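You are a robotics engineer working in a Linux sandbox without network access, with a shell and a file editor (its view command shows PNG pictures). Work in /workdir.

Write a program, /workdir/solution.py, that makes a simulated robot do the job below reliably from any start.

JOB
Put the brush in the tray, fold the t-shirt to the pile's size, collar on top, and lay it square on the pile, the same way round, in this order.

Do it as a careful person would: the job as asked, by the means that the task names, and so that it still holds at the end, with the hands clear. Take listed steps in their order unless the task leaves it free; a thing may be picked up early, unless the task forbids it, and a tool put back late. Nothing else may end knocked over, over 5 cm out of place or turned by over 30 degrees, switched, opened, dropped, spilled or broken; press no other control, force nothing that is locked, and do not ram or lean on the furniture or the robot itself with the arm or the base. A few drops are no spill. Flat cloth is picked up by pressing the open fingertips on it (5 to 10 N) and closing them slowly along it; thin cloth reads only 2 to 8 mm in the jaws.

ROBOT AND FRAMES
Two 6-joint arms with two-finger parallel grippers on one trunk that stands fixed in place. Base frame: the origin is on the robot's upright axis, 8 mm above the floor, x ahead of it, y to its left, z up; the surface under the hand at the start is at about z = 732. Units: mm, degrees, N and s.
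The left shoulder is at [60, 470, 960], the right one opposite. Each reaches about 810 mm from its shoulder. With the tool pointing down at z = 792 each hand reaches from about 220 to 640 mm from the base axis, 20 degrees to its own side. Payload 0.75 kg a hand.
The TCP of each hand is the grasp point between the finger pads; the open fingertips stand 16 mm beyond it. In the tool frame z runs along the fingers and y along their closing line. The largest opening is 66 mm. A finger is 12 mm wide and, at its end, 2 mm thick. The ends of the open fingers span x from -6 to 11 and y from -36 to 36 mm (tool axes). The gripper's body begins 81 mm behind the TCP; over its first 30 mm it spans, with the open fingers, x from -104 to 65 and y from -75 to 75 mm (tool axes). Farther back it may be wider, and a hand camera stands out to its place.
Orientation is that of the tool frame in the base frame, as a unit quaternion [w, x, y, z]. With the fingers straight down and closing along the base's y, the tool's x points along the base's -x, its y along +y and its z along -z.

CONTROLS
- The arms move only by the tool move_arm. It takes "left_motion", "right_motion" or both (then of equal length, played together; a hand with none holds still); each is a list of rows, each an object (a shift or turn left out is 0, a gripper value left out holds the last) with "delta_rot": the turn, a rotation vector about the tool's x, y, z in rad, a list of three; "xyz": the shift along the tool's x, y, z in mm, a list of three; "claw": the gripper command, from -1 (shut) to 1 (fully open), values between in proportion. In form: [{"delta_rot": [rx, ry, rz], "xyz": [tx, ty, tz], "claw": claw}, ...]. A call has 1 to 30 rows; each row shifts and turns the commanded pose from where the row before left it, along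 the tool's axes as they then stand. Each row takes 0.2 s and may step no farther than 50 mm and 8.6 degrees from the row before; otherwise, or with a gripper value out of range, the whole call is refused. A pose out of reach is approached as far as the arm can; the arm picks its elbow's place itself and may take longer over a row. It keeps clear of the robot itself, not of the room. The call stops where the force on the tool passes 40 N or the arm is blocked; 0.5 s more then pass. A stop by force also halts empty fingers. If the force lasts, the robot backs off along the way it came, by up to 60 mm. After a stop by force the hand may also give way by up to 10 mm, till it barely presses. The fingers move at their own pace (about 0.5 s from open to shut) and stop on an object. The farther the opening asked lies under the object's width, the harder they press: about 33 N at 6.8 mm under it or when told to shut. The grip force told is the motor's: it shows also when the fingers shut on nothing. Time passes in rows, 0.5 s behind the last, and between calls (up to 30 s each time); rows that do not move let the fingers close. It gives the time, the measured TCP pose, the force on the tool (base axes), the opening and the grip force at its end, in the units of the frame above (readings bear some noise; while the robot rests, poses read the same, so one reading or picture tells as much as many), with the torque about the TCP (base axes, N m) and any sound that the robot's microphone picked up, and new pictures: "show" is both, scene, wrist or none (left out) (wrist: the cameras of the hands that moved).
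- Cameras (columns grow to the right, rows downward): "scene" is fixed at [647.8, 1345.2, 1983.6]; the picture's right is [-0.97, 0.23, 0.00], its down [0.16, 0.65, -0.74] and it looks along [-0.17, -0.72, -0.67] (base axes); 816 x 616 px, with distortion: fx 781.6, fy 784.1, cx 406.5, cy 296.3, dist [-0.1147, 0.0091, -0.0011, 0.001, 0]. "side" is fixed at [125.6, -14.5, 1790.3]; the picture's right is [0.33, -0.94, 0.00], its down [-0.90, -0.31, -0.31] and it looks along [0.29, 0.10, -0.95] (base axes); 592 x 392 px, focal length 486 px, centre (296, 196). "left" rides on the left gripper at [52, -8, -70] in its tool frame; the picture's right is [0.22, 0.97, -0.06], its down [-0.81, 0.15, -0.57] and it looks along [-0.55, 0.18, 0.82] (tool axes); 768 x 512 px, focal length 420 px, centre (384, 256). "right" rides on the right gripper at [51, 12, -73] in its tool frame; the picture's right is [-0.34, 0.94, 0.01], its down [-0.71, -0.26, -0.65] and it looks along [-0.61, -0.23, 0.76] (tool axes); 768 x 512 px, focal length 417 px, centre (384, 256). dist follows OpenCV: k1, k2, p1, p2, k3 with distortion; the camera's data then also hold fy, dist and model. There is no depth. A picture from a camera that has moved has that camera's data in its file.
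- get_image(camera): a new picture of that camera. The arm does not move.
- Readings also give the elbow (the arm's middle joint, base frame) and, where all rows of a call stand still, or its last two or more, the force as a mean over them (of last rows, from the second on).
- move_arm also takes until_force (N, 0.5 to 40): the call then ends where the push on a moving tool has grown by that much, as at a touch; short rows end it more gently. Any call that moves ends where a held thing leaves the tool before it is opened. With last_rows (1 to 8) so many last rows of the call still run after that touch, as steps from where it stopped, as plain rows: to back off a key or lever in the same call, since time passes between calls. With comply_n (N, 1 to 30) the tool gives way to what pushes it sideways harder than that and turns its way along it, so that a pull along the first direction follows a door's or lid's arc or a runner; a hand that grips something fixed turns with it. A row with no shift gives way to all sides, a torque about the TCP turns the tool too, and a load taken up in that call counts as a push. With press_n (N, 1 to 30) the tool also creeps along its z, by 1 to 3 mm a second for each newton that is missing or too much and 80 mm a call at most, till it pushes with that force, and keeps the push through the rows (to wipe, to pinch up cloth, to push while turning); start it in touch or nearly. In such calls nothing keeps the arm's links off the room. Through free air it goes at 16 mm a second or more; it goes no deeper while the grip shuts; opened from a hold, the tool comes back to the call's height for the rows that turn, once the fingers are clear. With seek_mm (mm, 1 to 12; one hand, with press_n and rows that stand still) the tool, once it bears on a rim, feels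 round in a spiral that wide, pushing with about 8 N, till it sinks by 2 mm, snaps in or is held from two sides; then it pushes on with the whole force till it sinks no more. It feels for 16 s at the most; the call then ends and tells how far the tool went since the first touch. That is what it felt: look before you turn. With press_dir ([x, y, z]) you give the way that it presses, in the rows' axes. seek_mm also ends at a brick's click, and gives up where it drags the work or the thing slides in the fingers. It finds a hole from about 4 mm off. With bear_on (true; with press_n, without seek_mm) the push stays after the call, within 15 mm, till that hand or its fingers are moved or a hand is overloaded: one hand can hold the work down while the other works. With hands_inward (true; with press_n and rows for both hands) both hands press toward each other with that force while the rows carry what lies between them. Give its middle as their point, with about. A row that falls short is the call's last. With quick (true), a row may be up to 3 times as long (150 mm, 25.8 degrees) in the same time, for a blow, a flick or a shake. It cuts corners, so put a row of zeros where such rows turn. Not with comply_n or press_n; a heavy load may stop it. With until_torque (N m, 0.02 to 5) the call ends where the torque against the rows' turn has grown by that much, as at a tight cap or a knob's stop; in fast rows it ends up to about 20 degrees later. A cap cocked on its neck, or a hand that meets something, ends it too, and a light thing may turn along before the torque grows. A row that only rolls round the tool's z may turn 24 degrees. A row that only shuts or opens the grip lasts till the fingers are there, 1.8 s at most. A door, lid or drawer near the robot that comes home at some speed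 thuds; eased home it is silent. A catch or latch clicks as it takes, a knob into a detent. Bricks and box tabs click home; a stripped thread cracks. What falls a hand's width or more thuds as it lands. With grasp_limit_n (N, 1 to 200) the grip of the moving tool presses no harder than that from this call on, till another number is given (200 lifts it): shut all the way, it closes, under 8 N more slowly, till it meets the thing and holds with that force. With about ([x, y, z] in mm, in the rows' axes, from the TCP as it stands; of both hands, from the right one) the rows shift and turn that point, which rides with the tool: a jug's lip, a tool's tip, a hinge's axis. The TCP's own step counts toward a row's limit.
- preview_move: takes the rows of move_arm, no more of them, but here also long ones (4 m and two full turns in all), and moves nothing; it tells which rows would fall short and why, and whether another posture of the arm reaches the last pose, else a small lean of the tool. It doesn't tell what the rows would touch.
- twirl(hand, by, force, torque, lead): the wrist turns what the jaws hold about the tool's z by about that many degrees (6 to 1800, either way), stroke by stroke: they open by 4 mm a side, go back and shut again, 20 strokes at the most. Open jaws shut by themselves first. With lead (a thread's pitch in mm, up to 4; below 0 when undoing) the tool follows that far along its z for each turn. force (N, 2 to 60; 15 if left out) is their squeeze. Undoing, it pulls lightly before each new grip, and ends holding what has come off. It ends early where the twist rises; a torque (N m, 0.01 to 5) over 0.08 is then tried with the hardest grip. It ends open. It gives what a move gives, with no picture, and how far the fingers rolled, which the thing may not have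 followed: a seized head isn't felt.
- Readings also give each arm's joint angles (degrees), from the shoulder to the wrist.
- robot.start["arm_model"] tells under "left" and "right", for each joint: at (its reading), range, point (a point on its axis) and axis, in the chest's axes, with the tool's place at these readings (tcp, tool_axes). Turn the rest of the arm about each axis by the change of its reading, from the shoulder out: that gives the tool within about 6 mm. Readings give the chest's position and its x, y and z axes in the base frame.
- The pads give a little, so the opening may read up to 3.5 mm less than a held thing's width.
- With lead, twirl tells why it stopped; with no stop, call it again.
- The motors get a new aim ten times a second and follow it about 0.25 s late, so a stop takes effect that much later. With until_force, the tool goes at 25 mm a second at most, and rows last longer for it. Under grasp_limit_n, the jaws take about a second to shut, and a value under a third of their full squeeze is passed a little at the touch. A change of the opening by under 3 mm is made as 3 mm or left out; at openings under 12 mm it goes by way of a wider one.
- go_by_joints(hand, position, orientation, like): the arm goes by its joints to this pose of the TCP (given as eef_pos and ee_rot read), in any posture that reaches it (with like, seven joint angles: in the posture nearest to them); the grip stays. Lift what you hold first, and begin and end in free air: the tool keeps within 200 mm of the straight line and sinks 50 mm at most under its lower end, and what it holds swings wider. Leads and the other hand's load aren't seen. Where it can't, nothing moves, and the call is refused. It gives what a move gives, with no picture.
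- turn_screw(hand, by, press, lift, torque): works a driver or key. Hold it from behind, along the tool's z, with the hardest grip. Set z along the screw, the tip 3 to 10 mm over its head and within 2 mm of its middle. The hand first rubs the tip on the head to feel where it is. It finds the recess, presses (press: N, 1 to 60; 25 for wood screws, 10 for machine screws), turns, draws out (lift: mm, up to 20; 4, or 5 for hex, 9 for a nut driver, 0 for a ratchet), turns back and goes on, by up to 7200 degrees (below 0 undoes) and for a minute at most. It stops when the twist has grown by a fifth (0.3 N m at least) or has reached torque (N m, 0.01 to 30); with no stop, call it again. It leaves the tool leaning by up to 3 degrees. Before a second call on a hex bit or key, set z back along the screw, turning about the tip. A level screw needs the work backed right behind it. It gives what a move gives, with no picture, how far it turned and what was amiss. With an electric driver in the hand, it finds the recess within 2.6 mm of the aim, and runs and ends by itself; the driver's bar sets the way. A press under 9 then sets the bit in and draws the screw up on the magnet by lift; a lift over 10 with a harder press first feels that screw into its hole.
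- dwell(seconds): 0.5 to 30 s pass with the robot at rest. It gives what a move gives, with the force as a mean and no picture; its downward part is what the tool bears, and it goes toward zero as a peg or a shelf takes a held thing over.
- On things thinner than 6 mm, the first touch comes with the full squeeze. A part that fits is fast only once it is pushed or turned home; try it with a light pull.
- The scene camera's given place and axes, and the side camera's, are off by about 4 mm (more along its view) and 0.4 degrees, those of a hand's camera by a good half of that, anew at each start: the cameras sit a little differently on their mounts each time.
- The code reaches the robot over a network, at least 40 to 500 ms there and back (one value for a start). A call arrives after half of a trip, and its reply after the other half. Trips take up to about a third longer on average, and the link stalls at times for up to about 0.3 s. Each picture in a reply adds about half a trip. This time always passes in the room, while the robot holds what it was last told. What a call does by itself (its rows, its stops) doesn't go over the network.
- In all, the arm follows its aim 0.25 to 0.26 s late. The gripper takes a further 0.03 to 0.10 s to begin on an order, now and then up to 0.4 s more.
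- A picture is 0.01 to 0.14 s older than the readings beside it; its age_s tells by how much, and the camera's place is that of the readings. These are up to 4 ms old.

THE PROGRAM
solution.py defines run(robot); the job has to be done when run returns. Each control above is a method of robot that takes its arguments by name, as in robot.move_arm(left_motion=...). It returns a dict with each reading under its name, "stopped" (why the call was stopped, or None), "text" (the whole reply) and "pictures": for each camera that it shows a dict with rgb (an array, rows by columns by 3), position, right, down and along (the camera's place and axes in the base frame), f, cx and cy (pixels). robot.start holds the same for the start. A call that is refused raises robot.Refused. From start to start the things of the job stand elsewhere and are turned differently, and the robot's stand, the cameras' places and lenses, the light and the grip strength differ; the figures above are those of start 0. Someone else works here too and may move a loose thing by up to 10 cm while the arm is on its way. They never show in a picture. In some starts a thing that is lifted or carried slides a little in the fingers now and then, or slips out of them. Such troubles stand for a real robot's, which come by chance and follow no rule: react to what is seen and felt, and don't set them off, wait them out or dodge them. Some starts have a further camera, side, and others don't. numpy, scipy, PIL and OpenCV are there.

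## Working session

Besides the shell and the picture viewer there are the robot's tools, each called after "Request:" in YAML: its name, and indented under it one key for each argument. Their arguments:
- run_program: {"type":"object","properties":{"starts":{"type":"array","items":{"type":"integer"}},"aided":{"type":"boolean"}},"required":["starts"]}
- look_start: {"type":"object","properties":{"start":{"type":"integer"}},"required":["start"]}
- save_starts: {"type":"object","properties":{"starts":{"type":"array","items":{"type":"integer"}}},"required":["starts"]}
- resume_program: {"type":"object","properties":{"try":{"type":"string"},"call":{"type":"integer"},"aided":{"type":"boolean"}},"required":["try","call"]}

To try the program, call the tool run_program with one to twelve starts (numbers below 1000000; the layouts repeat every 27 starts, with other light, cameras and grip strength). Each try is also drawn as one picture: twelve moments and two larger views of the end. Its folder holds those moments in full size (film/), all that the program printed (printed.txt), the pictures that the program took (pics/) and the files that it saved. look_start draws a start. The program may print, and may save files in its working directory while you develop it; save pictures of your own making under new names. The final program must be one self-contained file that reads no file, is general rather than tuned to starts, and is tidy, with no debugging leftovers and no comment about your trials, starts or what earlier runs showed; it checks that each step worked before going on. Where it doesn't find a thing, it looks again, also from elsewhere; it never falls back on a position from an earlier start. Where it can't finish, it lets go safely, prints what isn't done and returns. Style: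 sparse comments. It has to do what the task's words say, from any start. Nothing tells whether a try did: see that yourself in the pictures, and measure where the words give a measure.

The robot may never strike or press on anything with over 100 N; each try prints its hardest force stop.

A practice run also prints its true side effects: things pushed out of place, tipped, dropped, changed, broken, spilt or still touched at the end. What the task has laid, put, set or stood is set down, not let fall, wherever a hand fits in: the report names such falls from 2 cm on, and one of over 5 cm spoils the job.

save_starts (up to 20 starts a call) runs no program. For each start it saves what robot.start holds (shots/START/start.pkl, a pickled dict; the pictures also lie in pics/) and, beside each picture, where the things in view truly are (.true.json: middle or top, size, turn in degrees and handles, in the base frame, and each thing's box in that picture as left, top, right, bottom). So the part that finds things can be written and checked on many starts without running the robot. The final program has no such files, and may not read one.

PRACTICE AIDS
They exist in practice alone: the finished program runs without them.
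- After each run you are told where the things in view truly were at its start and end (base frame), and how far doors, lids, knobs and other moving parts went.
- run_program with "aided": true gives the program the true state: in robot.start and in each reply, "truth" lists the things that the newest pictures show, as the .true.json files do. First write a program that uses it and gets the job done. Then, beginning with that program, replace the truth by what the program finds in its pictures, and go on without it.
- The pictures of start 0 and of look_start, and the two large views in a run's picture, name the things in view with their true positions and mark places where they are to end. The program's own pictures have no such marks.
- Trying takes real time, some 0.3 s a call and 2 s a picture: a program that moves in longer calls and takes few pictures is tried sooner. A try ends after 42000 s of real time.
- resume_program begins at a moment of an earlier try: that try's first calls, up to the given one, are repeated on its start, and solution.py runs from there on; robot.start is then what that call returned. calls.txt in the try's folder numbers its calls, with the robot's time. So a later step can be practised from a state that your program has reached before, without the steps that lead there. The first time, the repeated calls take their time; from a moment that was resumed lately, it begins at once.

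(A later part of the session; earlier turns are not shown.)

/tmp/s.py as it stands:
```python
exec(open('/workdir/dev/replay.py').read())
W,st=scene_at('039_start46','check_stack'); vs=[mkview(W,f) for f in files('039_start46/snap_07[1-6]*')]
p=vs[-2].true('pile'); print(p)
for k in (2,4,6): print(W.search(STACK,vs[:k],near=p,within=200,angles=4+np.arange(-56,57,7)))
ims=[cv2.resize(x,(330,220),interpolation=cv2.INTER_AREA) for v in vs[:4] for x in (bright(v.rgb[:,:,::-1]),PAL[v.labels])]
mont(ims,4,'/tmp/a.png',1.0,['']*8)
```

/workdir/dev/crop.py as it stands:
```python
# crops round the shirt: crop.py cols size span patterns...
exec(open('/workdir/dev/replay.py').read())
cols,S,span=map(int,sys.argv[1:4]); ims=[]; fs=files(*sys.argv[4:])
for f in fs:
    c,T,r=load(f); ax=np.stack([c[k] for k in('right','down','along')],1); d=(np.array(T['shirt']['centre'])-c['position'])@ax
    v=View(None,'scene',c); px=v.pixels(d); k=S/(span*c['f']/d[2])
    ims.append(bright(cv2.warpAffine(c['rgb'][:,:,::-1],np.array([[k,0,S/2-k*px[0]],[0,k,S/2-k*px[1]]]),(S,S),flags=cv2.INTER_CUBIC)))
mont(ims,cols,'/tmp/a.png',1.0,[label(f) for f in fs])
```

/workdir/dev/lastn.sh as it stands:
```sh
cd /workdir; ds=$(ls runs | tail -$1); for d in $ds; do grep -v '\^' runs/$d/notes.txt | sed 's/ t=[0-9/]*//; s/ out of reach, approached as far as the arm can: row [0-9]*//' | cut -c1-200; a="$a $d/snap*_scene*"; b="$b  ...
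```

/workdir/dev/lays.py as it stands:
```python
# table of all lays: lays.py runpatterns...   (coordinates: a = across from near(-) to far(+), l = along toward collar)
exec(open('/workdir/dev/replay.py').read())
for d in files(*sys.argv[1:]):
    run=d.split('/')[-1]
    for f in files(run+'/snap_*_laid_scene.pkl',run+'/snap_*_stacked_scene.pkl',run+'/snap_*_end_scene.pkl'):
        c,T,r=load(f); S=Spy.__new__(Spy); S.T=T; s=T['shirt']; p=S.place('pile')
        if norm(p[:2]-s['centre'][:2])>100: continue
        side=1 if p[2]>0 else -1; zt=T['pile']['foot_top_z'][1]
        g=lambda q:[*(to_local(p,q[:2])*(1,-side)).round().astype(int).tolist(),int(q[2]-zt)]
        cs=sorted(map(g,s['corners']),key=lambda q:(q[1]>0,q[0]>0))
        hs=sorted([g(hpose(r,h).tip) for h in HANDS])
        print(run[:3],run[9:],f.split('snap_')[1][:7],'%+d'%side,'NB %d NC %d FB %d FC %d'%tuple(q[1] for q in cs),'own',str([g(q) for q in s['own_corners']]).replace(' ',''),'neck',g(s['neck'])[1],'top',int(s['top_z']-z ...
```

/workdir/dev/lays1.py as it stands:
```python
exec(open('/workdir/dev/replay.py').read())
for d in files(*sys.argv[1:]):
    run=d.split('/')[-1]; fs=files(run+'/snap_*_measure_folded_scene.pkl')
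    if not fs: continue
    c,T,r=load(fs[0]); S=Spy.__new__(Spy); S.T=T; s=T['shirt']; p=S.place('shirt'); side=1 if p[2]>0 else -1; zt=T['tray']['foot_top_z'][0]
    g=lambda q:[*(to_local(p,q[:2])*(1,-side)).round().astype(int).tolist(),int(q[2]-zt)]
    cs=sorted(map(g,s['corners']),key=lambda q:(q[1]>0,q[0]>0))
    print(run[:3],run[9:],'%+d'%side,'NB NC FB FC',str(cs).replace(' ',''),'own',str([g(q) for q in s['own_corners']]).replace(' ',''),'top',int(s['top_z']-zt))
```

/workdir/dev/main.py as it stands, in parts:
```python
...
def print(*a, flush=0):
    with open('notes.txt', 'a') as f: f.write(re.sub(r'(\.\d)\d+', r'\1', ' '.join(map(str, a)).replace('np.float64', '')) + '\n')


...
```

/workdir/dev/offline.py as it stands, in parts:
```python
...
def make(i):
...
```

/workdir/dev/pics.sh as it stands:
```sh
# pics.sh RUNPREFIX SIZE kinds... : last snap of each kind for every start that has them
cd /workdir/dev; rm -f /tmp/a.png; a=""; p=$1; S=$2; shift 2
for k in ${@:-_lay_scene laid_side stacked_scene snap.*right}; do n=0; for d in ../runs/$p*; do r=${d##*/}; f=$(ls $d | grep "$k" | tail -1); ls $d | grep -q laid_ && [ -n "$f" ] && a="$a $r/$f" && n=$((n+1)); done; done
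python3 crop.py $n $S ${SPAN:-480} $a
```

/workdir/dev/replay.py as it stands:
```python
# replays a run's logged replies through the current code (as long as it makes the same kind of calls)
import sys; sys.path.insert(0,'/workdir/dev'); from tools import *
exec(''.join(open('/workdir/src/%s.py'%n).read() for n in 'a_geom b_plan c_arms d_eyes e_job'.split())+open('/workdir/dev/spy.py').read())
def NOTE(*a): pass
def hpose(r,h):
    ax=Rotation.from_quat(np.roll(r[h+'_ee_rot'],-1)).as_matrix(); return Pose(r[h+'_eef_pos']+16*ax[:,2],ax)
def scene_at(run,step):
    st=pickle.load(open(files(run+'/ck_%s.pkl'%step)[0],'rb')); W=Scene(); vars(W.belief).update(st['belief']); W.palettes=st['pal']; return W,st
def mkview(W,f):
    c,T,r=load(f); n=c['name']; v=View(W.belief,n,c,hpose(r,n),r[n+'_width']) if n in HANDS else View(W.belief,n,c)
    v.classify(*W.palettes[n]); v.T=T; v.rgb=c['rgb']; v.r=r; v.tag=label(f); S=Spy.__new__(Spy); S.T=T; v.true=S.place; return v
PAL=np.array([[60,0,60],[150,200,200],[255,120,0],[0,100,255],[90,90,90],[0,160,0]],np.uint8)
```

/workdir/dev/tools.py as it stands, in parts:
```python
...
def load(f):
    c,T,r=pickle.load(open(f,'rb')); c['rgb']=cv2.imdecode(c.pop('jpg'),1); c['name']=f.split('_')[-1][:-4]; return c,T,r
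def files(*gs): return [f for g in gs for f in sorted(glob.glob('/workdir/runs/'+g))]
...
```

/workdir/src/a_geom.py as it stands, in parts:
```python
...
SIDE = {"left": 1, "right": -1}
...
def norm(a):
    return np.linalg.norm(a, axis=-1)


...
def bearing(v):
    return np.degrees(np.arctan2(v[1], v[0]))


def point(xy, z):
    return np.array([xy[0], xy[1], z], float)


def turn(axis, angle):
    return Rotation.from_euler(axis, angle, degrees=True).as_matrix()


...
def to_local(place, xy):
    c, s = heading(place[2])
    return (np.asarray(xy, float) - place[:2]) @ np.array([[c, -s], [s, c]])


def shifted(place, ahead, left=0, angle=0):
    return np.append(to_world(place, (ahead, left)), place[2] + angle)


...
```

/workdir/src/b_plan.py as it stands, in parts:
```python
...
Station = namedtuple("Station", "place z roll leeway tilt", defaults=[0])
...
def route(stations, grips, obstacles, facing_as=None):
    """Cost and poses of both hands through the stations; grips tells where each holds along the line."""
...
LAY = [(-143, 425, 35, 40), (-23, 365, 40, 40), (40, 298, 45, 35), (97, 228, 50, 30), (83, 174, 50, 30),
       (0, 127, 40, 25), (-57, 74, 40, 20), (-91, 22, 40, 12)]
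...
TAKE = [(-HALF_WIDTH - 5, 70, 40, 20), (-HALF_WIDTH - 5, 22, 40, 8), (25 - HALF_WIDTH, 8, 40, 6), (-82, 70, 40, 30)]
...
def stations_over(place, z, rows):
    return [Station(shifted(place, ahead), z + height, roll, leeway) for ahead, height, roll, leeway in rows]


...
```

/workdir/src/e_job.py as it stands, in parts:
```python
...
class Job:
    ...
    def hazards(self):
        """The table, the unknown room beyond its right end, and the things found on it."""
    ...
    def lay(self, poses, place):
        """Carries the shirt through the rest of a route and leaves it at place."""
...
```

```bash
cd /workdir && python3 dev/lays.py '046*' '039*' '040*' '044*' && sh dev/pics.sh 046 300 _lay_scene laid_scene stacked_scene; grep -h "^== fetch_pile" runs/046*/notes.txt; ls runs | tail -8
```

```text
046 47 059_lai -1 NB -100 NC -86 FB 77 FC 113 own [[81,-24,2],[109,-29,2],[-3,55,10],[-12,-82,2]] neck -2 top 51 [[-120,-79,25],[90,-93,18]]
046 47 063_sta -1 NB -123 NC -108 FB 80 FC 116 own [[81,-24,2],[109,-28,2],[-4,55,10],[-12,-82,1]] neck 4 top 46 
046 56 076_lai -1 NB -92 NC -103 FB 94 FC 93 own [[75,-33,2],[110,-34,2],[-11,44,9],[-57,-92,2]] neck 2 top 50 [[-103,-98,31],[103,-84,23]]
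046 56 080_sta -1 NB -105 NC -107 FB 96 FC 90 own [[75,-33,2],[109,-30,2],[-12,44,9],[-57,-92,1]] neck 6 top 51 
046 62 069_lai -1 NB -104 NC -100 FB 99 FC 99 own [[97,-28,1],[127,-34,1],[21,49,9],[-12,-103,1]] neck 12 top 47 [[-116,-89,23],[98,-93,21]]
046 62 073_sta -1 NB -121 NC -105 FB 102 FC 105 own [[96,-28,1],[127,-33,1],[20,50,9],[-12,-103,1]] neck 19 top 34 
046 65 055_lai -1 NB -96 NC -102 FB 85 FC 93 own [[67,-33,2],[120,-47,2],[5,52,13],[-37,-85,1]] neck -2 top 72 [[-120,-81,26],[96,-89,22]]
046 65 059_sta -1 NB -113 NC -110 FB 85 FC 97 own [[67,-33,2],[120,-46,2],[5,54,12],[-37,-85,1]] neck 3 top 70 
046 70 076_lai -1 NB -94 NC -92 FB 76 FC 114 own [[114,21,1],[92,-54,2],[14,58,13],[30,-65,1]] neck -25 top 70 [[-130,-73,18],[91,-96,20]]
046 70 080_sta -1 NB -106 NC -87 FB 76 FC 116 own [[114,21,1],[90,-53,7],[14,58,12],[30,-65,1]] neck -21 top 69 
039 33 052_lai +1 NB -99 NC -104 FB 75 FC 117 own [[132,-38,1],[101,-18,1],[30,-71,1],[27,60,16]] neck 2 top 52 [[-109,-84,23],[95,-93,27]]
039 33 056_sta +1 NB -108 NC -112 FB 77 FC 118 own [[132,-37,1],[101,-18,1],[30,-71,1],[27,61,15]] neck 2 top 52 
039 36 052_lai -1 NB -96 NC -101 FB 147 FC 101 own [[105,21,2],[119,-73,1],[27,40,8],[-7,-35,1]] neck -17 top 60 [[-107,-97,31],[109,-81,24]]
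039 36 056_sta -1 NB -101 NC -122 FB 147 FC 105 own [[105,21,2],[120,-69,2],[25,40,9],[-7,-35,1]] neck -8 top 39 
039 46 061_lai -1 NB -68 NC -98 FB 152 FC 110 own [[100,-1,2],[113,-46,2],[31,67,10],[-6,-46,1]] neck -14 top 59 [[-129,-66,25],[86,-68,27]]
039 46 065_sta -1 NB -82 NC -125 FB 153 FC 111 own [[100,-1,2],[114,-46,2],[31,67,10],[-6,-46,1]] neck -13 top 35 
039 51 052_lai -1 NB -93 NC -101 FB 143 FC 113 own [[93,2,2],[131,-40,2],[26,49,10],[-25,-41,1]] neck -3 top 49 [[-127,-78,27],[90,-102,19]]
039 51 056_sta -1 NB -99 NC -109 FB 143 FC 116 own [[93,3,2],[130,-39,1],[26,50,10],[-25,-41,1]] neck 0 top 40 
040 46 006_lai -1 NB -96 NC -80 FB 126 FC 115 own [[104,0,2],[129,-63,1],[38,48,11],[3,-51,1]] neck -18 top 60 [[-110,-93,26],[111,-81,23]]
040 46 012_lai -1 NB -96 NC -77 FB 117 FC 115 own [[106,9,2],[131,-54,1],[39,52,9],[5,-52,1]] neck -14 top 60 [[-110,-92,27],[111,-83,23]]
040 46 018_lai -1 NB -96 NC -78 FB 109 FC 114 own [[102,-13,2],[131,-52,2],[37,53,9],[5,-56,1]] neck -14 top 60 [[-110,-92,26],[110,-83,23]]
040 46 021_lai -1 NB -95 NC -78 FB 114 FC 114 own [[101,-2,2],[132,-52,2],[39,53,9],[6,-56,1]] neck -14 top 60 [[-110,-92,26],[110,-83,24]]
040 46 024_lai -1 NB -96 NC -77 FB 111 FC 114 own [[98,-6,2],[131,-52,2],[36,53,9],[3,-58,1]] neck -13 top 59 [[-109,-93,27],[110,-83,22]]
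040 46 027_sta -1 NB -115 NC -126 FB 113 FC 117 own [[98,-5,2],[131,-51,2],[36,54,10],[3,-58,1]] neck -9 top 36 
040 46 026_end -1 NB -115 NC -126 FB 113 FC 117 own [[98,-5,2],[131,-51,2],[36,54,10],[3,-58,1]] neck -9 top 36 
044 36 003_lai -1 NB -95 NC -84 FB 110 FC 105 own [[144,-2,0],[132,-77,2],[49,48,9],[43,-78,1]] neck -21 top 59 [[-125,-95,28],[107,-91,21]]
044 36 006_lai -1 NB -88 NC -84 FB 117 FC 106 own [[143,-2,0],[130,-78,2],[50,57,9],[45,-72,1]] neck -21 top 59 [[-125,-94,29],[107,-90,21]]
044 36 009_lai -1 NB -89 NC -82 FB 111 FC 99 own [[142,-1,0],[129,-78,2],[49,61,9],[41,-82,1]] neck -18 top 58 [[-125,-95,28],[108,-91,21]]
044 36 012_lai -1 NB -91 NC -81 FB 120 FC 101 own [[144,8,-1],[130,-77,2],[50,60,8],[44,-74,1]] neck -17 top 59 [[-128,-93,23],[106,-89,22]]
044 36 015_sta -1 NB -93 NC -124 FB 122 FC 105 own [[144,8,-1],[132,-73,2],[50,61,8],[44,-74,1]] neck -10 top 36 
044 36 014_end -1 NB -93 NC -124 FB 122 FC 105 own [[144,8,-1],[132,-73,2],[50,61,8],[44,-74,1]] neck -10 top 36 
== fetch_pile #142 t=246/1248 
== fetch_pile #164 t=204/1048 
== fetch_pile #140 t=202/890 
== fetch_pile #134 t=202/1044 
== fetch_pile #160 t=214/962 
044_start36
045_start33
046_start15
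046_start47
046_start56
046_start62
046_start65
046_start70
```

View /tmp/a.png

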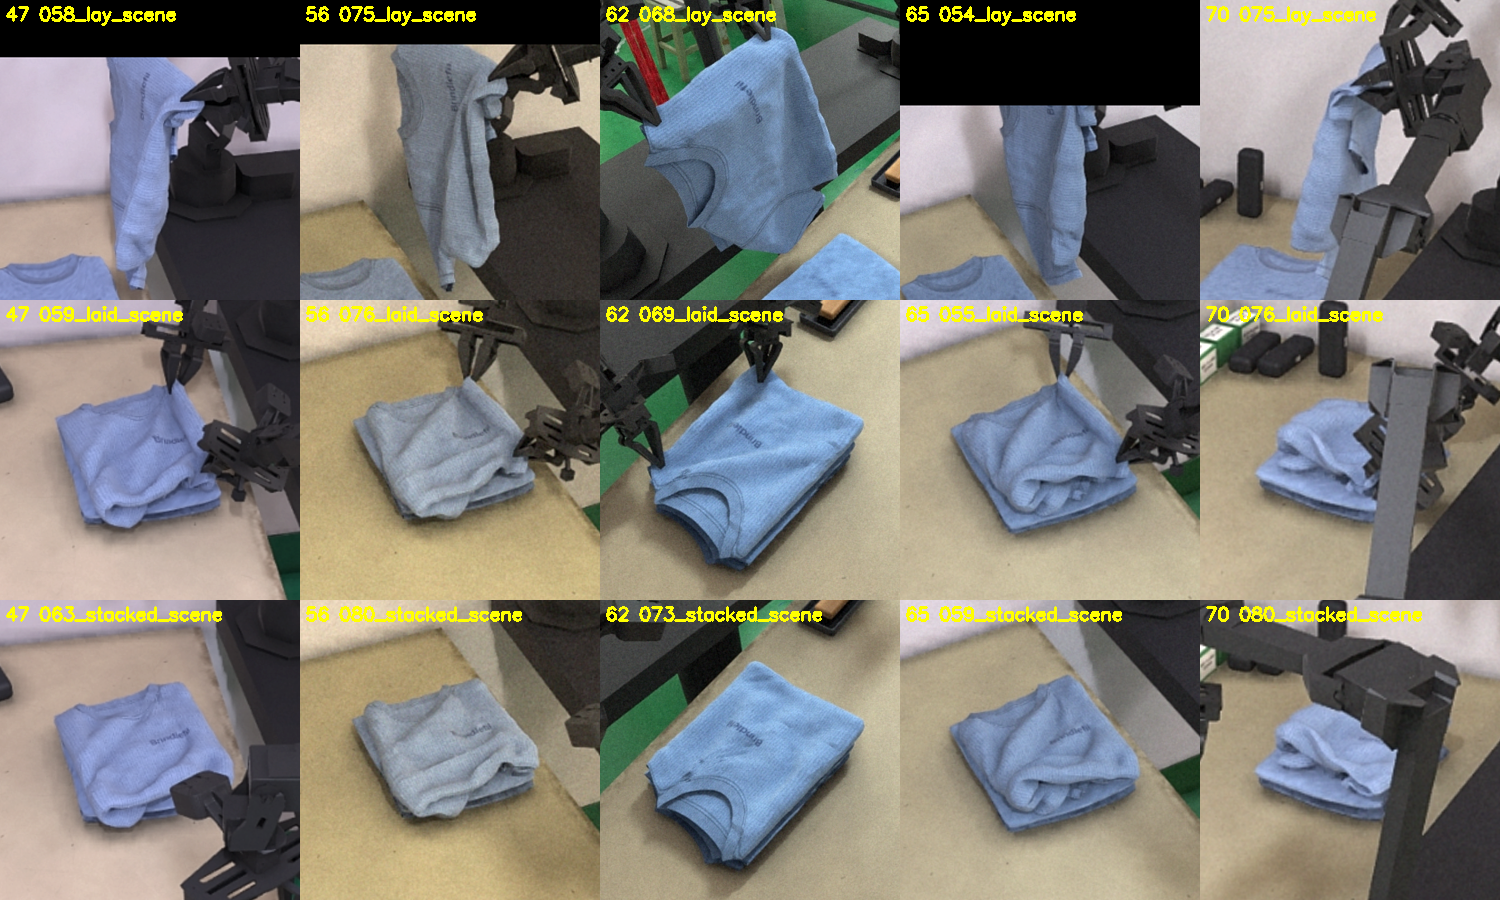

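```bash
cd /workdir && cat dev/offline.py dev/all.sh dev/replay.py dev/laypath.py; grep -h "^plan" runs/046*/notes.txt | cut -c1-150; python3 - <<'E'
exec(open('/workdir/dev/replay.py').read())
c,T,r=load(files('046_start47/snap_058*')[0])
print(T['shirt']); print(T['pile'])
E
```

```text
# plans all layouts from the truth, without the robot
import sys,time; sys.path.insert(0,'/workdir/dev'); from truth import truth
exec(''.join(open('/workdir/src/%s.py'%n).read() for n in 'a_geom b_plan c_arms d_eyes e_job'.split())+open('/workdir/dev/spy.py').read())
LEAN=[]
def NOTE(job,tag,g=None,c=(),*m):
    if tag=='lean': LEAN.append('%d/%.0f'%(abs(m[0][1]),m[1]))
def make(i):
    T=truth(i); S=Spy.__new__(Spy); S.T=T; q=shifted(S.place('shirt'),20,490,180); T['pile']=T['piles'][-1] if T['piles'] else dict(centre=q,yaw=q[2]-90)
    J=Job.__new__(Job); J.scene=W=Scene(); J.obstacles={}; J.pile=PILE; B=W.belief
    B.mean[B.slots['table']]=T['tray']['foot_top_z'][0]
    W.suppose(SHIRT,S.place('shirt')); W.suppose(PILE,S.place('pile')); W.suppose(TRAY,S.place('tray')+[0,0,90]); W.suppose(BRUSH,S.place('brush'))
    J.obstacles['tray']=W.place(TRAY),W.size(TRAY)/2,W.table+45
    J.right_limit=W.outline(PILE)[:,1].min()-75; home=W.place(PILE); sh=W.place(SHIRT); L=to_local(sh,FLOOR_PLAN)
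    clear=(L[...,0]<178)&(L[...,0]>-480)&(L[...,1]<680)&(L[...,1]>-500)
    clear&=~covered(to_world(shifted(home,146+25+100,-45),rectangle(200,170)))&~covered(to_world(shifted(sh,-350,100),rectangle(100,300)))
    J.clear,J.clutter=clear,~clear&(np.cumsum(clear,0)>8); J.home=home
    return J
if __name__=='__main__':
  for i in map(int,sys.argv[1:]):
    J=make(i); W=J.scene; t=time.time(); grips=J.choose_pinch(); c=J.choose_places(grips); t1=time.time()
    W.suppose(FOLDED,J.spot+(0,0,90*J.collar_side)); goal=J.dock+(0,0,90*J.collar_side); o=[]
    for pile,a,b,tab,bes in ((PILE,J.home,goal,DRAGS,[FOLDED]),(STACK,goal,shifted(J.home,-4),PUSHES,[])):
        J.pile=pile; tr=J.stroke_trouble(bes); plan=plan_strokes(a,b,tab,tr); p=a; cs=[]; LEAN.clear()
        for s in plan:
            cs.append(round(tr(p[None],s[None])[0]))
            if pile is STACK:
                lean,flip,roll=np.array(list(itertools.product(range(10,41,5),(1,-1),range(-30,31,10)))).T
                ps=slid(p,s,np.linspace(0,1,12)); ps=np.vstack([shifted(p,*(-28*heading(s[2]))),ps,shifted(ps[-1],*(-24*heading(s[2])))])
                J.stroke_path(ps,s[:2],W.table+9,np.column_stack([s[2]+90*(1-flip),flip*lean,roll]),((lean-35)/11)**2+(roll/20)**2)
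            p=slid(p,s)
        o.append('%s e%d/%d %s'%(cs,norm((p-b)[:2]),wrap(p[2]-b[2]),' '.join(LEAN)))
    W.suppose(PILE,goal); c2=J.second_route()[0]
    print(i,*([J.home.round().astype(int),list(grips.values()),J.spot.astype(int),J.dock.astype(int),'%.0f %.0f'%(c,c2),'t%.0f+%.0f'%(t1-t,time.time()-t1)] if os.environ.get('P') else o),flush=True)
cd /workdir/dev; (OMP_NUM_THREADS=1 python3 offline.py $(seq 0 13) > /tmp/o1 2>&1 &  OMP_NUM_THREADS=1 python3 offline.py $(seq 14 26) > /tmp/o2 2>&1; wait); cat /tmp/o1 /tmp/o2 | sed 's/  */ /g; s/\[ /[/g; s/, /,/g'
# replays a run's logged replies through the current code (as long as it makes the same kind of calls)
import sys; sys.path.insert(0,'/workdir/dev'); from tools import *
exec(''.join(open('/workdir/src/%s.py'%n).read() for n in 'a_geom b_plan c_arms d_eyes e_job'.split())+open('/workdir/dev/spy.py').read())
def NOTE(*a): pass
def hpose(r,h):
    ax=Rotation.from_quat(np.roll(r[h+'_ee_rot'],-1)).as_matrix(); return Pose(r[h+'_eef_pos']+16*ax[:,2],ax)
def scene_at(run,step):
    st=pickle.load(open(files(run+'/ck_%s.pkl'%step)[0],'rb')); W=Scene(); vars(W.belief).update(st['belief']); W.palettes=st['pal']; return W,st
def mkview(W,f):
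    c,T,r=load(f); n=c['name']; v=View(W.belief,n,c,hpose(r,n),r[n+'_width']) if n in HANDS else View(W.belief,n,c)
    v.classify(*W.palettes[n]); v.T=T; v.rgb=c['rgb']; v.r=r; v.tag=label(f); S=Spy.__new__(Spy); S.T=T; v.true=S.place; return v
PAL=np.array([[60,0,60],[150,200,200],[255,120,0],[0,100,255],[90,90,90],[0,160,0]],np.uint8)
# commanded path of the first lay on the pile, in the pile's frame (along, across, height), with roll/pitch/skew
exec(open('/workdir/dev/replay.py').read())
def ang(ax,h):
    z=ax[:,2]; y=ax[:,1]*np.sign(ax[0,1]+ax[2,1])
    return 'r%d p%d k%d'%tuple(np.degrees([np.arcsin(y[2]),np.arcsin(-SIDE[h]*z[1]),np.arcsin(y[1])]))
for d in files(*sys.argv[1:]):
    run=d.split('/')[-1]; L=log(run); ds=[i for i,l in enumerate(L) if l[0]=='dwell' and 2<l[2]['left_width']<20 and 2<l[2]['right_width']<20 and l[2]['left_eef_pos'][1]<0]
    if not ds: continue
    i=ds[0]; c,T,r=load(files(run+'/snap*laid_scene*')[-1]); S=Spy.__new__(Spy); S.T=T; P=S.place('pile'); zt=T['pile']['foot_top_z'][1]
    g=lambda q:[*to_local(P,q[:2]).round().astype(int).tolist(),int(q[2]-zt)]
    print(run,[round(L[k][2]['t']-L[i][2]['t'],1) for k in range(i-4,i+3)],[len(L[k][1].get('left_motion',[])) for k in range(i-4,i+3)])
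    for h in HANDS:
        p=hpose(L[i][2],h); tcp=p.tip-16*p.axes[:,2]; ax=p.axes; o=['%s %s %s'%(g(p.tip),ang(ax,h),'in' if SIDE[h]*ax[1,0]<0 else 'out')]
        for k,row in enumerate(L[i+1][1][h+'_motion']):
            tcp=tcp+ax@row['xyz']; ax=ax@Rotation.from_rotvec(row['delta_rot']).as_matrix()
            if k in(7,14,20): o.append('%s %s'%(g(tcp+16*ax[:,2]),ang(ax,h)))
        print('  ',h[0],' | '.join(o).replace(', ',','))
plan    #69 t=111/397 {'left': 112,'right': -112} [570 98 -15] [400 -240 0] 26.4
plan2   #142 t=246/1248 23.6
plan    #83 t=93/381 {'left': 112,'right': -112} [570 126 -15] [420 -215 0] 22.0
plan2   #164 t=204/1048 21.7
plan    #62 t=80/187 {'left': 112,'right': -112} [570 126 -15] [420 -215 0] 27.4
plan2   #140 t=202/890 20.9
plan    #72 t=97/350 {'left': 112,'right': -112} [570 126 -15] [420 -215 0] 25.0
plan2   #134 t=202/1044 22.0
plan    #79 t=94/308 {'left': 112,'right': -95} [450 154 0] [420 -215 0] 34.8
plan2   #160 t=214/962 18.3
{'name': 'blue work t-shirt', 'centre': [238.0, -230.0, 1085.0], 'corners': [[200.0, -101.0, 1216.0], [200.0, -341.0, 903.0], [264.0, -404.0, 1182.0], [312.0, -111.0, 943.0]], 'top_z': 1229.0, 'own_corners': [[212.0, -343.0, 899.0], [246.0, -369.0, 1133.0], [223.0, -256.0, 1043.0], [263.0, -238.0, 814.0]], 'lies_open': 0.09, 'neck': [260.0, -381.0, 1117.0]}
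{'name': 'folded blue work t-shirt', 'centre': [395.0, -252.0, 778.0], 'size': [234.0, 303.0, 21.0], 'yaw': -178.0, 'tilt': 0, 'foot_top_z': [768.0, 789.0]}
```

```bash
cd /workdir && cat > dev/hangs.py <<'E'
# hanging state in the hands' frame: (ahead, toward collar, down)
exec(open('/workdir/dev/replay.py').read())
def ang(ax,h,yaw):
    ax=turn('z',-yaw)@ax; z=ax[:,2]; y=ax[:,1]*np.sign(ax[0,1]+ax[2,1])
    return 'r%d p%d k%d'%tuple(np.degrees([np.arcsin(y[2]),np.arcsin(-SIDE[h]*z[1]),np.arcsin(y[1])]))
for d in files(*sys.argv[1:]):
    run=d.split('/')[-1]
    for f in files(run+'/snap_*_lay_scene.pkl',run+'/snap_*_v0_scene.pkl'):
        c,T,r=load(f); s=T['shirt']; L,R=hpose(r,'left'),hpose(r,'right'); m=(L.tip+R.tip)/2; P=point(m,bearing(L.tip-R.tip)-90)
        g=lambda q:[*(to_local(P,q[:2])*(1,-1)).round().astype(int).tolist(),int(m[2]-q[2])]
        if g(s['neck'])[1]<0: continue
        own=sorted(map(g,s['own_corners']),key=lambda q:q[2]); cs=sorted(map(g,s['corners']),key=lambda q:(q[2]>150,q[1]))
        print(run[:3],run[9:],'2' if m[1]<-80 else '1',('d%d t%d NB%s NC%s FB%s hem%s slv%s neck%s'%(norm(L.tip-R.tip),L.tip[2]-R.tip[2],cs[0],cs[1],cs[2],own[2],own[3],g(s['neck']))).replace(', ',','),'|',ang(L.axes,'left',P[2]),'|',ang(R.axes,'right',P[2]))
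E
python3 dev/hangs.py '046*' '039*' '040*' '044*' '037*' '038*'; python3 dev/lays1.py '046*'
```

```text
046 47 1 d221 t-8 NB[-21,-125,3] NC[60,-123,310] FB[-16,138,310] hem[-9,138,320] slv[45,38,411] neck[16,153,96] | r37 p-10 k2 | r54 p30 k3
046 47 2 d228 t6 NB[-11,-151,-12] NC[8,158,21] FB[98,-125,260] hem[-35,90,304] slv[31,-6,389] neck[7,135,86] | r68 p35 k0 | r31 p20 k6
046 56 1 d224 t11 NB[-28,-126,59] NC[48,-130,309] FB[-23,136,307] hem[-13,137,314] slv[38,38,408] neck[17,146,91] | r29 p-13 k-2 | r58 p30 k1
046 56 2 d217 t17 NB[4,-151,6] NC[-13,124,2] FB[16,147,43] hem[-17,86,326] slv[32,-28,405] neck[14,122,107] | r64 p38 k0 | r41 p33 k0
046 62 1 d216 t12 NB[-7,-129,-14] NC[-6,136,0] FB[23,163,35] hem[-1,129,325] slv[42,25,415] neck[20,144,101] | r28 p-11 k-8 | r51 p30 k0
046 62 2 d224 t9 NB[-30,-130,0] NC[7,161,39] FB[67,-142,286] hem[-31,98,325] slv[20,-3,409] neck[8,139,104] | r77 p27 k-7 | r41 p9 k0
046 65 1 d220 t-5 NB[-7,-137,-4] NC[27,160,24] FB[61,-120,309] hem[-20,129,317] slv[50,43,405] neck[18,146,91] | r28 p-10 k0 | r60 p28 k-1
046 65 2 d226 t11 NB[-3,-143,-1] NC[-10,135,-6] FB[10,153,31] hem[-31,76,318] slv[27,-19,393] neck[10,130,96] | r69 p26 k1 | r39 p32 k0
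046 70 1 d200 t-8 NB[-9,-124,57] NC[14,180,37] FB[14,180,37] hem[-11,136,325] slv[46,36,415] neck[12,159,103] | r26 p1 k0 | r43 p28 k2
046 70 2 d229 t-1 NB[-16,-142,-12] NC[-14,130,-20] FB[22,164,130] hem[-6,125,291] slv[29,31,381] neck[23,146,65] | r66 p26 k0 | r39 p29 k14
039 36 1 d185 t19 NB[-6,-151,0] NC[-13,119,-1] FB[65,-154,306] hem[13,107,325] slv[34,-2,416] neck[15,125,103] | r31 p-8 k-9 | r38 p38 k-1
039 36 2 d215 t6 NB[10,-136,1] NC[16,164,22] FB[111,-108,277] hem[-10,120,308] slv[31,19,400] neck[15,144,88] | r70 p32 k1 | r30 p30 k6
039 46 1 d222 t3 NB[-21,-135,62] NC[49,-126,309] FB[-29,137,304] hem[-22,138,314] slv[34,41,409] neck[0,148,90] | r30 p-9 k-1 | r50 p24 k-1
039 46 2 d220 t11 NB[-12,-146,-4] NC[4,153,145] FB[85,-125,271] hem[-32,107,303] slv[31,12,391] neck[-3,136,79] | r60 p31 k-1 | r29 p6 k-1
039 51 1 d182 t-1 NB[-7,-148,22] NC[69,-136,318] FB[3,126,303] hem[15,126,323] slv[44,17,418] neck[32,129,100] | r37 p-9 k5 | r42 p44 k1
039 51 2 d222 t-1 NB[-8,-125,-3] NC[-17,138,-13] FB[5,164,23] hem[-23,111,308] slv[40,6,395] neck[9,143,88] | r57 p29 k1 | r33 p11 k-1
040 46 2 d216 t-3 NB[-9,-145,0] NC[8,158,135] FB[82,-127,271] hem[-29,116,295] slv[30,25,386] neck[-2,139,70] | r75 p29 k-10 | r29 p-2 k-1
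040 46 2 d215 t13 NB[-10,-144,-8] NC[10,154,141] FB[67,-132,269] hem[-86,5,293] slv[-36,107,294] neck[1,138,76] | r68 p30 k-9 | r38 p-2 k-1
040 46 2 d214 t5 NB[12,157,137] NC[58,-129,188] FB[-59,-115,217] hem[-140,1,218] slv[-92,103,222] neck[0,139,72] | r68 p31 k-11 | r38 p-2 k-1
040 46 2 d223 t-12 NB[-6,-147,-2] NC[161,-123,113] FB[-8,154,-1] hem[-55,-1,115] slv[-9,104,119] neck[34,145,53] | r39 p30 k-12 | r40 p-4 k-2
044 36 2 d232 t8 NB[-5,-114,-6] NC[-8,188,128] FB[45,-100,286] hem[-36,165,285] slv[7,75,390] neck[-9,161,64] | r58 p35 k7 | r38 p-14 k-6
038 34 2 d225 t17 NB[6,-142,-2] NC[14,154,25] FB[112,-100,271] hem[-29,92,315] slv[37,6,399] neck[7,133,90] | r59 p36 k-1 | r30 p22 k-5
038 34 2 d217 t0 NB[9,-136,10] NC[90,-103,280] FB[-45,98,319] hem[-33,100,323] slv[10,14,409] neck[-12,140,98] | r49 p45 k-3 | r36 p-6 k-7
038 34 2 d224 t2 NB[10,-139,6] NC[-17,158,31] FB[92,-116,272] hem[-30,93,322] slv[17,6,405] neck[-9,139,97] | r58 p47 k-2 | r34 p-7 k-7
038 34 2 d224 t0 NB[10,-140,7] NC[-16,159,30] FB[87,-123,249] hem[-31,99,322] slv[18,10,405] neck[-9,140,96] | r59 p47 k-2 | r35 p-7 k-8
038 34 2 d224 t6 NB[8,-140,4] NC[-17,161,35] FB[90,-117,285] hem[-30,97,326] slv[16,6,408] neck[-10,141,101] | r49 p46 k-3 | r35 p-6 k-7
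038 34 2 d231 t-1 NB[9,-143,7] NC[-15,161,29] FB[86,-127,277] hem[-31,100,320] slv[19,13,404] neck[-9,142,95] | r59 p47 k-2 | r34 p-7 k-7
046 47 -1 NB NC FB FC [[-140,-114,18],[131,-118,19],[-130,114,24],[139,118,6]] own [[130,-7,1],[132,-46,1],[35,51,10],[39,-65,1]] top 40
046 56 -1 NB NC FB FC [[-146,-92,29],[127,-123,7],[-128,92,18],[147,123,6]] own [[148,-3,1],[137,-50,1],[47,44,12],[51,-65,1]] top 40
046 62 -1 NB NC FB FC [[-134,-110,35],[134,-114,10],[-140,110,25],[140,114,14]] own [[124,0,2],[135,-45,1],[25,44,10],[16,-72,1]] top 42
046 65 -1 NB NC FB FC [[-136,-100,23],[127,-116,18],[-119,100,10],[128,116,1]] own [[129,4,1],[143,-42,1],[45,56,9],[50,-52,1]] top 38
046 70 -1 NB NC FB FC [[-133,-113,33],[127,-109,14],[-136,113,17],[142,109,15]] own [[119,-12,1],[97,-32,13],[20,43,9],[17,-74,1]] top 37
```

```bash
cd /workdir && cat > /tmp/t1.py <<'E'
import sys; sys.argv=sys.argv[:1]
exec(open('/workdir/dev/offline.py').read().split("if __name__")[0])
def ang(ax,h,yaw):
    ax=turn('z',-yaw)@ax; z=ax[:,2]; y=ax[:,1]*np.sign(ax[0,1]+ax[2,1])
    return '%d/%d/%d'%tuple(np.degrees([np.arcsin(y[2]),np.arcsin(-SIDE[h]*z[1]),np.arcsin(y[1])]).round())
J=make(2); W=J.scene; z=W.table; top=z+42
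tail=LAY[4:]
paths={'base':LAY,'drag':[(-150,385,35,40),(-110,340,40,40),(-50,295,40,35),(30,275,45,35),(105,255,50,30),(100,215,50,30)]+tail}
spot=np.array([570,126,-15.])
for dock in ([420,-215,0],[380,-215,0],[420,-215,12],[420,-215,24],[440,-215,36],[400,-170,0],[420,-170,15],[420,-140,15],[420,-100,0]):
  for n,rows in paths.items():
    dock=np.array(dock,float); lay=stations_over(dock,top,rows); high=shifted(spot,-100)
    st=stations_over(spot,z,TAKE)+[Station(shifted(spot,-55),z+250,45,35),Station(high,z+415,40,40),Station((high+lay[0].place)/2,lay[0].z+25,40,40)]+lay
    c,P=route(st,{'left':118,'right':-110},J.hazards())
    print(dock,n,round(c,1),'L',ang(P['left'][2].axes,'left',spot[2]),'|',*[ang(p.axes,'left',dock[2]) for p in P['left'][7:]],' R',*[ang(p.axes,'right',dock[2]) for p in P['right'][7::3]])
print([make(i).home.round().astype(int).tolist() for i in range(27)])
E
python3 /tmp/t1.py
```

```text
[ 420. -215.    0.] base 17.5 L 40/20/0 | 60/30/0 60/30/0 60/30/0 60/30/0 50/30/0 39/29/-10 29/29/-10 29/29/-10  R 39/29/10 39/29/10 29/29/10
[ 420. -215.    0.] drag 18.5 L 40/20/0 | 40/30/0 40/30/0 40/30/0 50/30/0 60/30/0 59/29/-10 49/29/-10 39/29/-10 29/29/-10 29/29/-10  R 30/30/0 40/30/0 40/30/0 37/28/20
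[ 380. -215.    0.] base 20.8 L 40/20/0 | 60/30/0 50/30/0 50/30/0 50/30/0 49/29/-10 39/29/-10 29/29/-10 28/28/-20  R 20/30/0 40/30/0 29/29/10
[ 380. -215.    0.] drag 21.0 L 39/29/-10 | 49/29/-10 49/29/-10 49/29/-10 49/29/-10 59/29/-10 49/29/-10 49/29/-10 39/29/-10 29/29/-10 28/28/-20  R 20/29/10 39/29/10 39/29/10 37/28/20
[ 420. -215.   12.] base 25.4 L 40/-10/0 | 70/40/0 60/40/0 50/40/0 50/40/0 50/40/0 40/40/0 40/40/0 39/39/-10  R 40/30/0 40/30/0 29/29/10
[ 420. -215.   12.] drag 24.6 L 40/-10/0 | 60/40/0 50/40/0 50/40/0 50/40/0 50/40/0 50/40/0 50/40/0 40/40/0 40/40/0 39/39/-10  R 40/20/0 40/20/0 40/20/0 20/20/0
[ 420. -215.   24.] base 37.2 L 29/20/-10 | 76/49/10 60/50/0 50/50/0 50/50/0 50/50/0 39/49/-10 37/46/-20 34/42/-30  R 50/20/0 50/20/0 30/20/0
[ 420. -215.   24.] drag 35.8 L 29/20/-10 | 70/50/0 60/50/0 50/50/0 50/50/0 50/50/0 50/50/0 50/50/0 39/49/-10 37/46/-20 34/42/-30  R 50/20/0 50/20/0 40/20/0 20/20/0
[ 440. -215.   36.] base 1058.4 L 29/20/-10 | -9/46/-20 -9/46/-20 9/46/-20 28/46/-20 37/46/-20 37/46/-20 37/46/-20 26/42/-30  R 50/20/0 50/20/0 20/20/0
[ 440. -215.   36.] drag 1051.9 L 29/20/-10 | -9/46/-20 -9/46/-20 10/49/-10 29/49/-10 39/49/-10 39/49/-10 39/49/-10 39/49/-10 37/46/-20 26/42/-30  R 50/20/0 50/20/0 40/20/0 20/20/0
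[ 400. -170.    0.] base 18.0 L 39/20/-10 | 59/20/-10 59/20/-10 49/20/-10 49/20/-10 49/20/-10 39/20/-10 29/20/-10 28/19/-20  R 20/30/0 40/10/0 40/10/0
[ 400. -170.    0.] drag 18.6 L 39/20/-10 | 49/20/-10 49/20/-10 49/20/-10 49/20/-10 59/20/-10 49/20/-10 49/20/-10 39/20/-10 29/20/-10 28/19/-20  R 20/29/10 39/10/10 49/10/10 39/10/10
[ 420. -170.   15.] base 23.3 L 40/20/0 | 70/30/0 59/29/-10 49/29/-10 49/29/-10 39/29/-10 37/28/-20 28/28/-20 26/26/-30  R 40/30/0 40/30/0 29/29/10
[ 420. -170.   15.] drag 22.7 L 40/-10/0 | 60/30/0 50/30/0 50/30/0 50/30/0 50/30/0 50/30/0 50/30/0 40/30/0 40/30/0 29/29/-10  R 40/30/0 40/30/0 40/30/0 49/29/10
[ 420. -140.   15.] base 21.2 L 39/29/-10 | 59/29/-10 49/29/-10 49/29/-10 49/29/-10 39/29/-10 37/28/-20 34/26/-30 26/26/-30  R 40/20/0 40/0/0 40/0/0
[ 420. -140.   15.] drag 21.8 L 39/29/-10 | 49/29/-10 46/28/-20 46/28/-20 46/28/-20 46/28/-20 46/28/-20 46/28/-20 37/28/-20 34/26/-30 26/26/-30  R 30/20/0 40/0/0 50/0/0 40/0/0
[ 420. -100.    0.] base 13.3 L 40/20/0 | 40/20/0 40/20/0 40/20/0 40/20/0 40/20/0 39/20/-10 29/20/-10 28/19/-20  R 30/10/0 40/10/0 40/10/0
[ 420. -100.    0.] drag 14.1 L 39/20/-10 | 39/20/-10 39/20/-10 39/20/-10 39/20/-10 49/20/-10 49/20/-10 49/20/-10 39/20/-10 29/20/-10 28/19/-20  R 30/10/0 40/10/0 50/10/0 40/10/0
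[[423, -415, 2], [356, -409, 5], [454, -426, 2], [410, -462, 12], [353, -468, 0], [405, -515, -6], [441, -424, -3], [386, -569, -9], [472, -626, 7], [320, -656, -7], [381, -445, 1], [477, -421, -7], [410, -492, 2], [434, -466, 0], [409, -459, 0], [432, -455, -1], [375, -456, 10], [445, -421, 2], [420, -488, -2], [325, -529, 1], [385, -430, -2], [443, -445, -2], [392, -477, -7], [410, -537, 1], [503, -631, -2], [457, -430, 3], [401, -445, 8]]
```

```bash
cd /workdir && for s in 47 56 62 65 70; do echo "--- $s"; sed -n '/^== stack_shirt/,$p' runs/046_start$s/notes.txt | sed 's/ t=[0-9/]*//; s/  */ /g; s/ w[0-9.]* g[0-9]*//; s/| shirt.*//; s/pushed #[0-9]* r//' | awk '/^stroke/{printf "\n"} {printf "%s ", $0}' | cut -c1-420; echo; done
```

```text
--- 47
== stack_shirt #168  tracked #172 zt-1 p[-13 26 5][289 233] pile [395 -252 -88] low [17 -7] -2  == check_stack #173  
stroke #173 [[-146,-81,0,120,106]] to [425 -321 -48] lean #173 [-43 -33 -84] 4.6  e[-1 1 -6] F[8 14 -5] [0 0 0]  e[1 0 2] F[6 11 -6] [1 -1 5]  e[-2 5 4] F[4 10 -2] [-0 -1 4]  e[0 7 5] F[1 10 3] [1 -5 1] tracked #184 zt-1 p[-21 15 6][290 233] pile [443 -331 -58] low [8 -11] -4  
stroke #184 [[-108,117,-90,120,86]] to [375 -387 -15] lean #184 [-14 -11 -98] 4.8  e[-1 1 -8] F[12 11 -5] [0 0 0]  e[2 -2 1] F[9 8 -5] [0 -1 6]  e[2 1 3] F[7 7 -4] [-2 0 5]  e[1 2 2] F[5 6 -4] [-3 -0 3] tracked #195 zt-1 p[-23 -2 6][289 233] pile [408 -390 -14] low [13 42] -40  
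stroke #195 [[-27,117,-90,120,38]] to [381 -429 -4] lean #195 [-8 -55 -83] 0.0  e[7 19 13] F[7 12 13] [0 0 0]  e[8 27 13] F[8 23 27] [-5 -14 -11]  ! 201 pushed ['stopped in row 3 (right hand): the force on the tool passed its limit at 40 N (the readings are from after the stop); the commanded pose is now the measured one'] tracked #206 zt-1 p[-23 -4 6][289 233] pile [407 -415 -11] low [14 42] -40  == return_pile #207

--- 56
== stack_shirt #191  tracked #196 zt-1 p[-6 24 2][291 230] pile [413 -221 -89] low [13 -12] -2  == check_stack #197  
stroke #197 [[-146,-81,0,120,152]] to [475 -328 -38] lean #197 [2 -31 -95] 2.2  e[-1 0 -7] F[8 15 -5] [0 0 0]  e[1 0 1] F[6 11 -4] [0 0 6]  e[-2 8 6] F[2 10 -1] [-0 0 5]  e[1 13 8] F[-1 12 8] [1 -6 -0]  e[4 24 8] F[-6 16 23] [0 -14 -6] tracked #210 zt-1 p[-23 10 3][290 229] pile [494 -310 -43] low [3 -11] -5  
stroke #210 [[-146,-81,0,120,16]] to [484 -310 -35] lean #210 [43 -36 -83] 0.4  e[1 3 1] F[1 5 -3] [0 0 0]  e[-1 0 0] F[3 6 -5] [-1 -2 -1]  e[-1 5 1] F[-1 6 0] [0 -3 -1] tracked #221 zt-1 p[-23 8 2][290 229] pile [501 -312 -41] low [3 -11] -5  
stroke #221 [[-146,-81,0,120,26]] to [499 -319 -31] lean #221 [43 -35 -83] 0.0  e[2 5 1] F[0 4 -2] [0 0 0]  e[-1 3 -1] F[1 7 -5] [-1 -4 -1]  e[0 4 2] F[0 8 0] [-1 -6 -0] tracked #232 zt-1 p[-23 6 4][290 229] pile [517 -317 -36] low [2 -10] -5  
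stroke #232 [[0,117,-90,120,38]] to [474 -343 -32] lean #232 [32 -38 -87] 7.2  e[-3 6 -9] F[13 11 -4] [0 0 0]  e[-2 2 -2] F[12 10 -4] [2 -5 7]  e[1 -2 0] F[11 9 -6] [4 -6 9] tracked #243 zt-1 p[-23 4 3][289 229] pile [498 -361 -29] low [1 -4] -6  
stroke #243 [[-108,117,-90,120,68]] to [462 -423 3] lean #243 [-19 -39 -90] 0.6  e[-4 2 -7] F[11 11 -4] [0 0 0]  e[2 -1 -2] F[10 8 -5] [3 -1 6]  e[1 1 1] F[8 6 -6] [2 -1 7]  e[0 5 3] F[4 6 -6] [1 -1 6] tracked #255 zt-1 p[-23 -7 3][289 229] pile [479 -429 -4] low [14 55] -28  == return_pile #256  == leave_off #258  

--- 62
== stack_shirt #166  tracked #171 zt+3 p[-8 11 3][294 226] pile [412 -230 -90] low [13 -14] -3  == check_stack #172  
stroke #172 [[-146,-81,0,120,180]] to [494 -366 -29] lean #172 [2 -44 -90] 1.2  e[-3 -1 -7] F[6 14 -4] [0 0 0]  e[4 -1 3] F[5 10 -4] [3 1 6]  e[0 9 7] F[0 8 0] [-0 2 4]  e[3 15 8] F[-4 10 12] [-0 -5 -2]  ! 180 pushed ['stopped in row 7 (right hand): the force on the tool passed its limit at 45 N (the readings are from after the stop); the commanded pose is now the measured one'] tracked #186 zt+3 p[-14 7 4][294 227] 
stroke #186 [[-146,-81,0,120,52]] to [528 -351 -21] lean #186 [44 -34 -83] 0.3  e[-1 1 -2] F[0 2 2] [0 0 0]  e[-3 4 -1] F[0 6 -1] [1 -1 2]  e[0 1 1] F[-3 6 5] [4 -4 3] tracked #197 zt+3 p[-13 1 2][294 228] pile [545 -343 -23] low [3 -7] -6  
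stroke #197 [[-27,117,-90,120,152]] to [499 -489 -5] lean #197 [34 -42 -84] 4.2  e[-4 8 -7] F[10 10 1] [0 0 0]  e[-5 -4 -6] F[7 6 -2] [4 -6 5]  e[0 -2 -4] F[6 5 -5] [7 -3 10]  e[0 0 2] F[6 5 -7] [8 -2 13] tracked #209 zt+3 p[-13 -5 2][294 228] pile [530 -483 9] low [5 -12] -6  
stroke #209 [[108,117,-90,120,86]] to [506 -572 -26] lean #209 [54 -29 -79] 2.6  e[-5 8 -6] F[3 4 4] [0 0 0]  e[-4 -2 -3] F[-7 -2 3] [4 -6 5]  e[1 0 -1] F[-10 -1 4] [7 -5 7]  e[2 1 -1] F[-12 -1 3] [6 -5 8] tracked #221 zt+3 p[-13 4 4][294 228] pile [507 -577 -27] low [4 2] -3  
stroke #221 [[-108,117,-90,120,52]] to [483 -623 -1] lean #221 [-22 -51 -83] 0.0  e[-3 7 -8] F[9 6 -2] [0 0 0]  e[-3 -3 -4] F[7 5 -6] [3 -6 7]  e[1 -1 2] F[6 4 -3] [5 -3 10]  e[4 4 4] F[4 5 0] [4 -3 8] tracked #233 zt+3 p[-15 -55 27][294 228] pile [507 -577 -27] low [4 2] -3  == return_pile #234  == leave_off #236  

--- 65
== stack_shirt #161  tracked #165 zt-1 p[-8 20 2][288 227] pile [429 -229 -91] low [12 -12] -2  == check_stack #166  
stroke #166 [[-146,-81,0,120,152]] to [484 -342 -40] lean #166 [1 -31 -95] 2.4  e[-3 0 -8] F[8 13 -6] [0 0 0]  e[2 2 4] F[6 11 -2] [2 0 6]  e[-1 11 8] F[2 11 3] [1 -2 3]  e[2 16 9] F[-2 14 12] [2 -10 -3]  e[5 36 9] F[-7 22 28] [0 -14 -11] tracked #178 zt-1 p[-16 8 2][286 227] pile [503 -320 -47] low [2 -11] -5  
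stroke #178 [[-146,-81,0,120,26]] to [507 -329 -37] lean #178 [39 -40 -83] 0.0  e[1 2 0] F[2 6 -4] [0 0 0]  e[-1 5 1] F[1 8 -1] [-1 -2 -0]  e[0 5 2] F[-1 6 2] [0 -6 -1] tracked #188 zt-1 p[-17 4 2][284 226] pile [522 -328 -40] low [1 -9] -5  
stroke #188 [[108,-117,90,120,26]] to [519 -302 -27] lean #188 [53 28 -80] 0.5  e[-5 4 -1] F[-6 0 4] [0 0 0]  e[-1 -3 -1] F[-8 0 3] [4 -3 1]  e[0 2 0] F[-7 0 4] [4 -1 1] tracked #198 zt-1 p[-16 -1 2][284 225] pile [538 -292 -25] low [2 -7] -5  
stroke #198 [[-54,117,-90,120,26]] to [513 -317 -18] lean #198 [32 -44 -84] 6.0  e[-5 5 -8] F[11 13 -4] [0 0 0]  e[0 -1 -3] F[9 10 -5] [4 -4 6]  e[-1 -1 1] F[9 10 -4] [4 -3 8] tracked #208 zt-1 p[-15 -3 2][283 225] pile [529 -322 -15] low [2 -5] -5  
stroke #208 [[54,117,-90,120,52]] to [498 -374 -24] lean #208 [40 -37 -84] 5.0  e[-6 11 -8] F[12 12 -3] [0 0 0]  e[-1 -2 -6] F[6 6 -4] [5 -9 6]  e[2 -1 -2] F[13 9 -5] [5 -7 11] tracked #218 zt-1 p[-15 1 3][283 225] pile [512 -385 -29] low [0 1] -4  
stroke #218 [[-108,117,-90,120,38]] to [486 -420 -9] lean #218 [-19 -39 -90] 0.6  e[-6 6 -7] F[11 11 -5] [0 0 0]  e[3 -1 1] F[10 7 -4] [5 -4 6]  e[4 1 6] F[7 7 0] [2 -4 5] tracked #228 zt-1 p[-15 -3 2][284 225] pile [510 -431 -10] low [2 -2] -4  == return_pile #229  == leave_off #231  

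--- 70
== stack_shirt #187  tracked #192 zt+2 p[-11 3 1][288 232] pile [411 -222 -90] low [12 -11] -2  == check_stack #193  
stroke #193 [[-146,-81,0,120,106]] to [432 -319 -55] lean #193 [-24 -30 -92] 3.5  e[-2 -1 -7] F[8 16 -5] [0 0 0]  e[1 2 4] F[6 12 -3] [2 0 6]  e[0 8 6] F[4 11 1] [1 -1 3]  e[-1 11 7] F[2 12 8] [1 -8 -2] tracked #205 zt+2 p[-10 -3 1][288 232] pile [447 -314 -57] low [4 -12] -4  
stroke #205 [[-108,117,-90,120,128]] to [378 -425 -1] lean #205 [-14 -10 -98] 5.8  e[-2 0 -9] F[15 12 -5] [0 0 0]  e[2 -1 1] F[10 9 -5] [2 -0 7]  e[2 2 4] F[7 8 -4] [0 1 6]  e[0 1 1] F[5 6 -5] [-1 -1 3]  e[-2 3 2] F[2 7 -5] [-1 -2 2] tracked #218 zt+2 p[-2 -9 1][287 232] pile [378 -408 9] low [8 -7] -5  
stroke #218 [[0,117,-90,120,26]] to [380 -442 10] lean #218 [10 -55 -83] 0.0  e[-2 2 -3] F[4 6 -5] [0 0 0]  e[-1 4 0] F[4 7 -7] [1 -2 2]  e[0 1 0] F[3 7 -6] [2 -5 3] tracked #229 zt+2 p[-1 -10 0][287 232] pile [383 -441 9] low [8 -6] -6  == return_pile #230  == leave_off #232  
```

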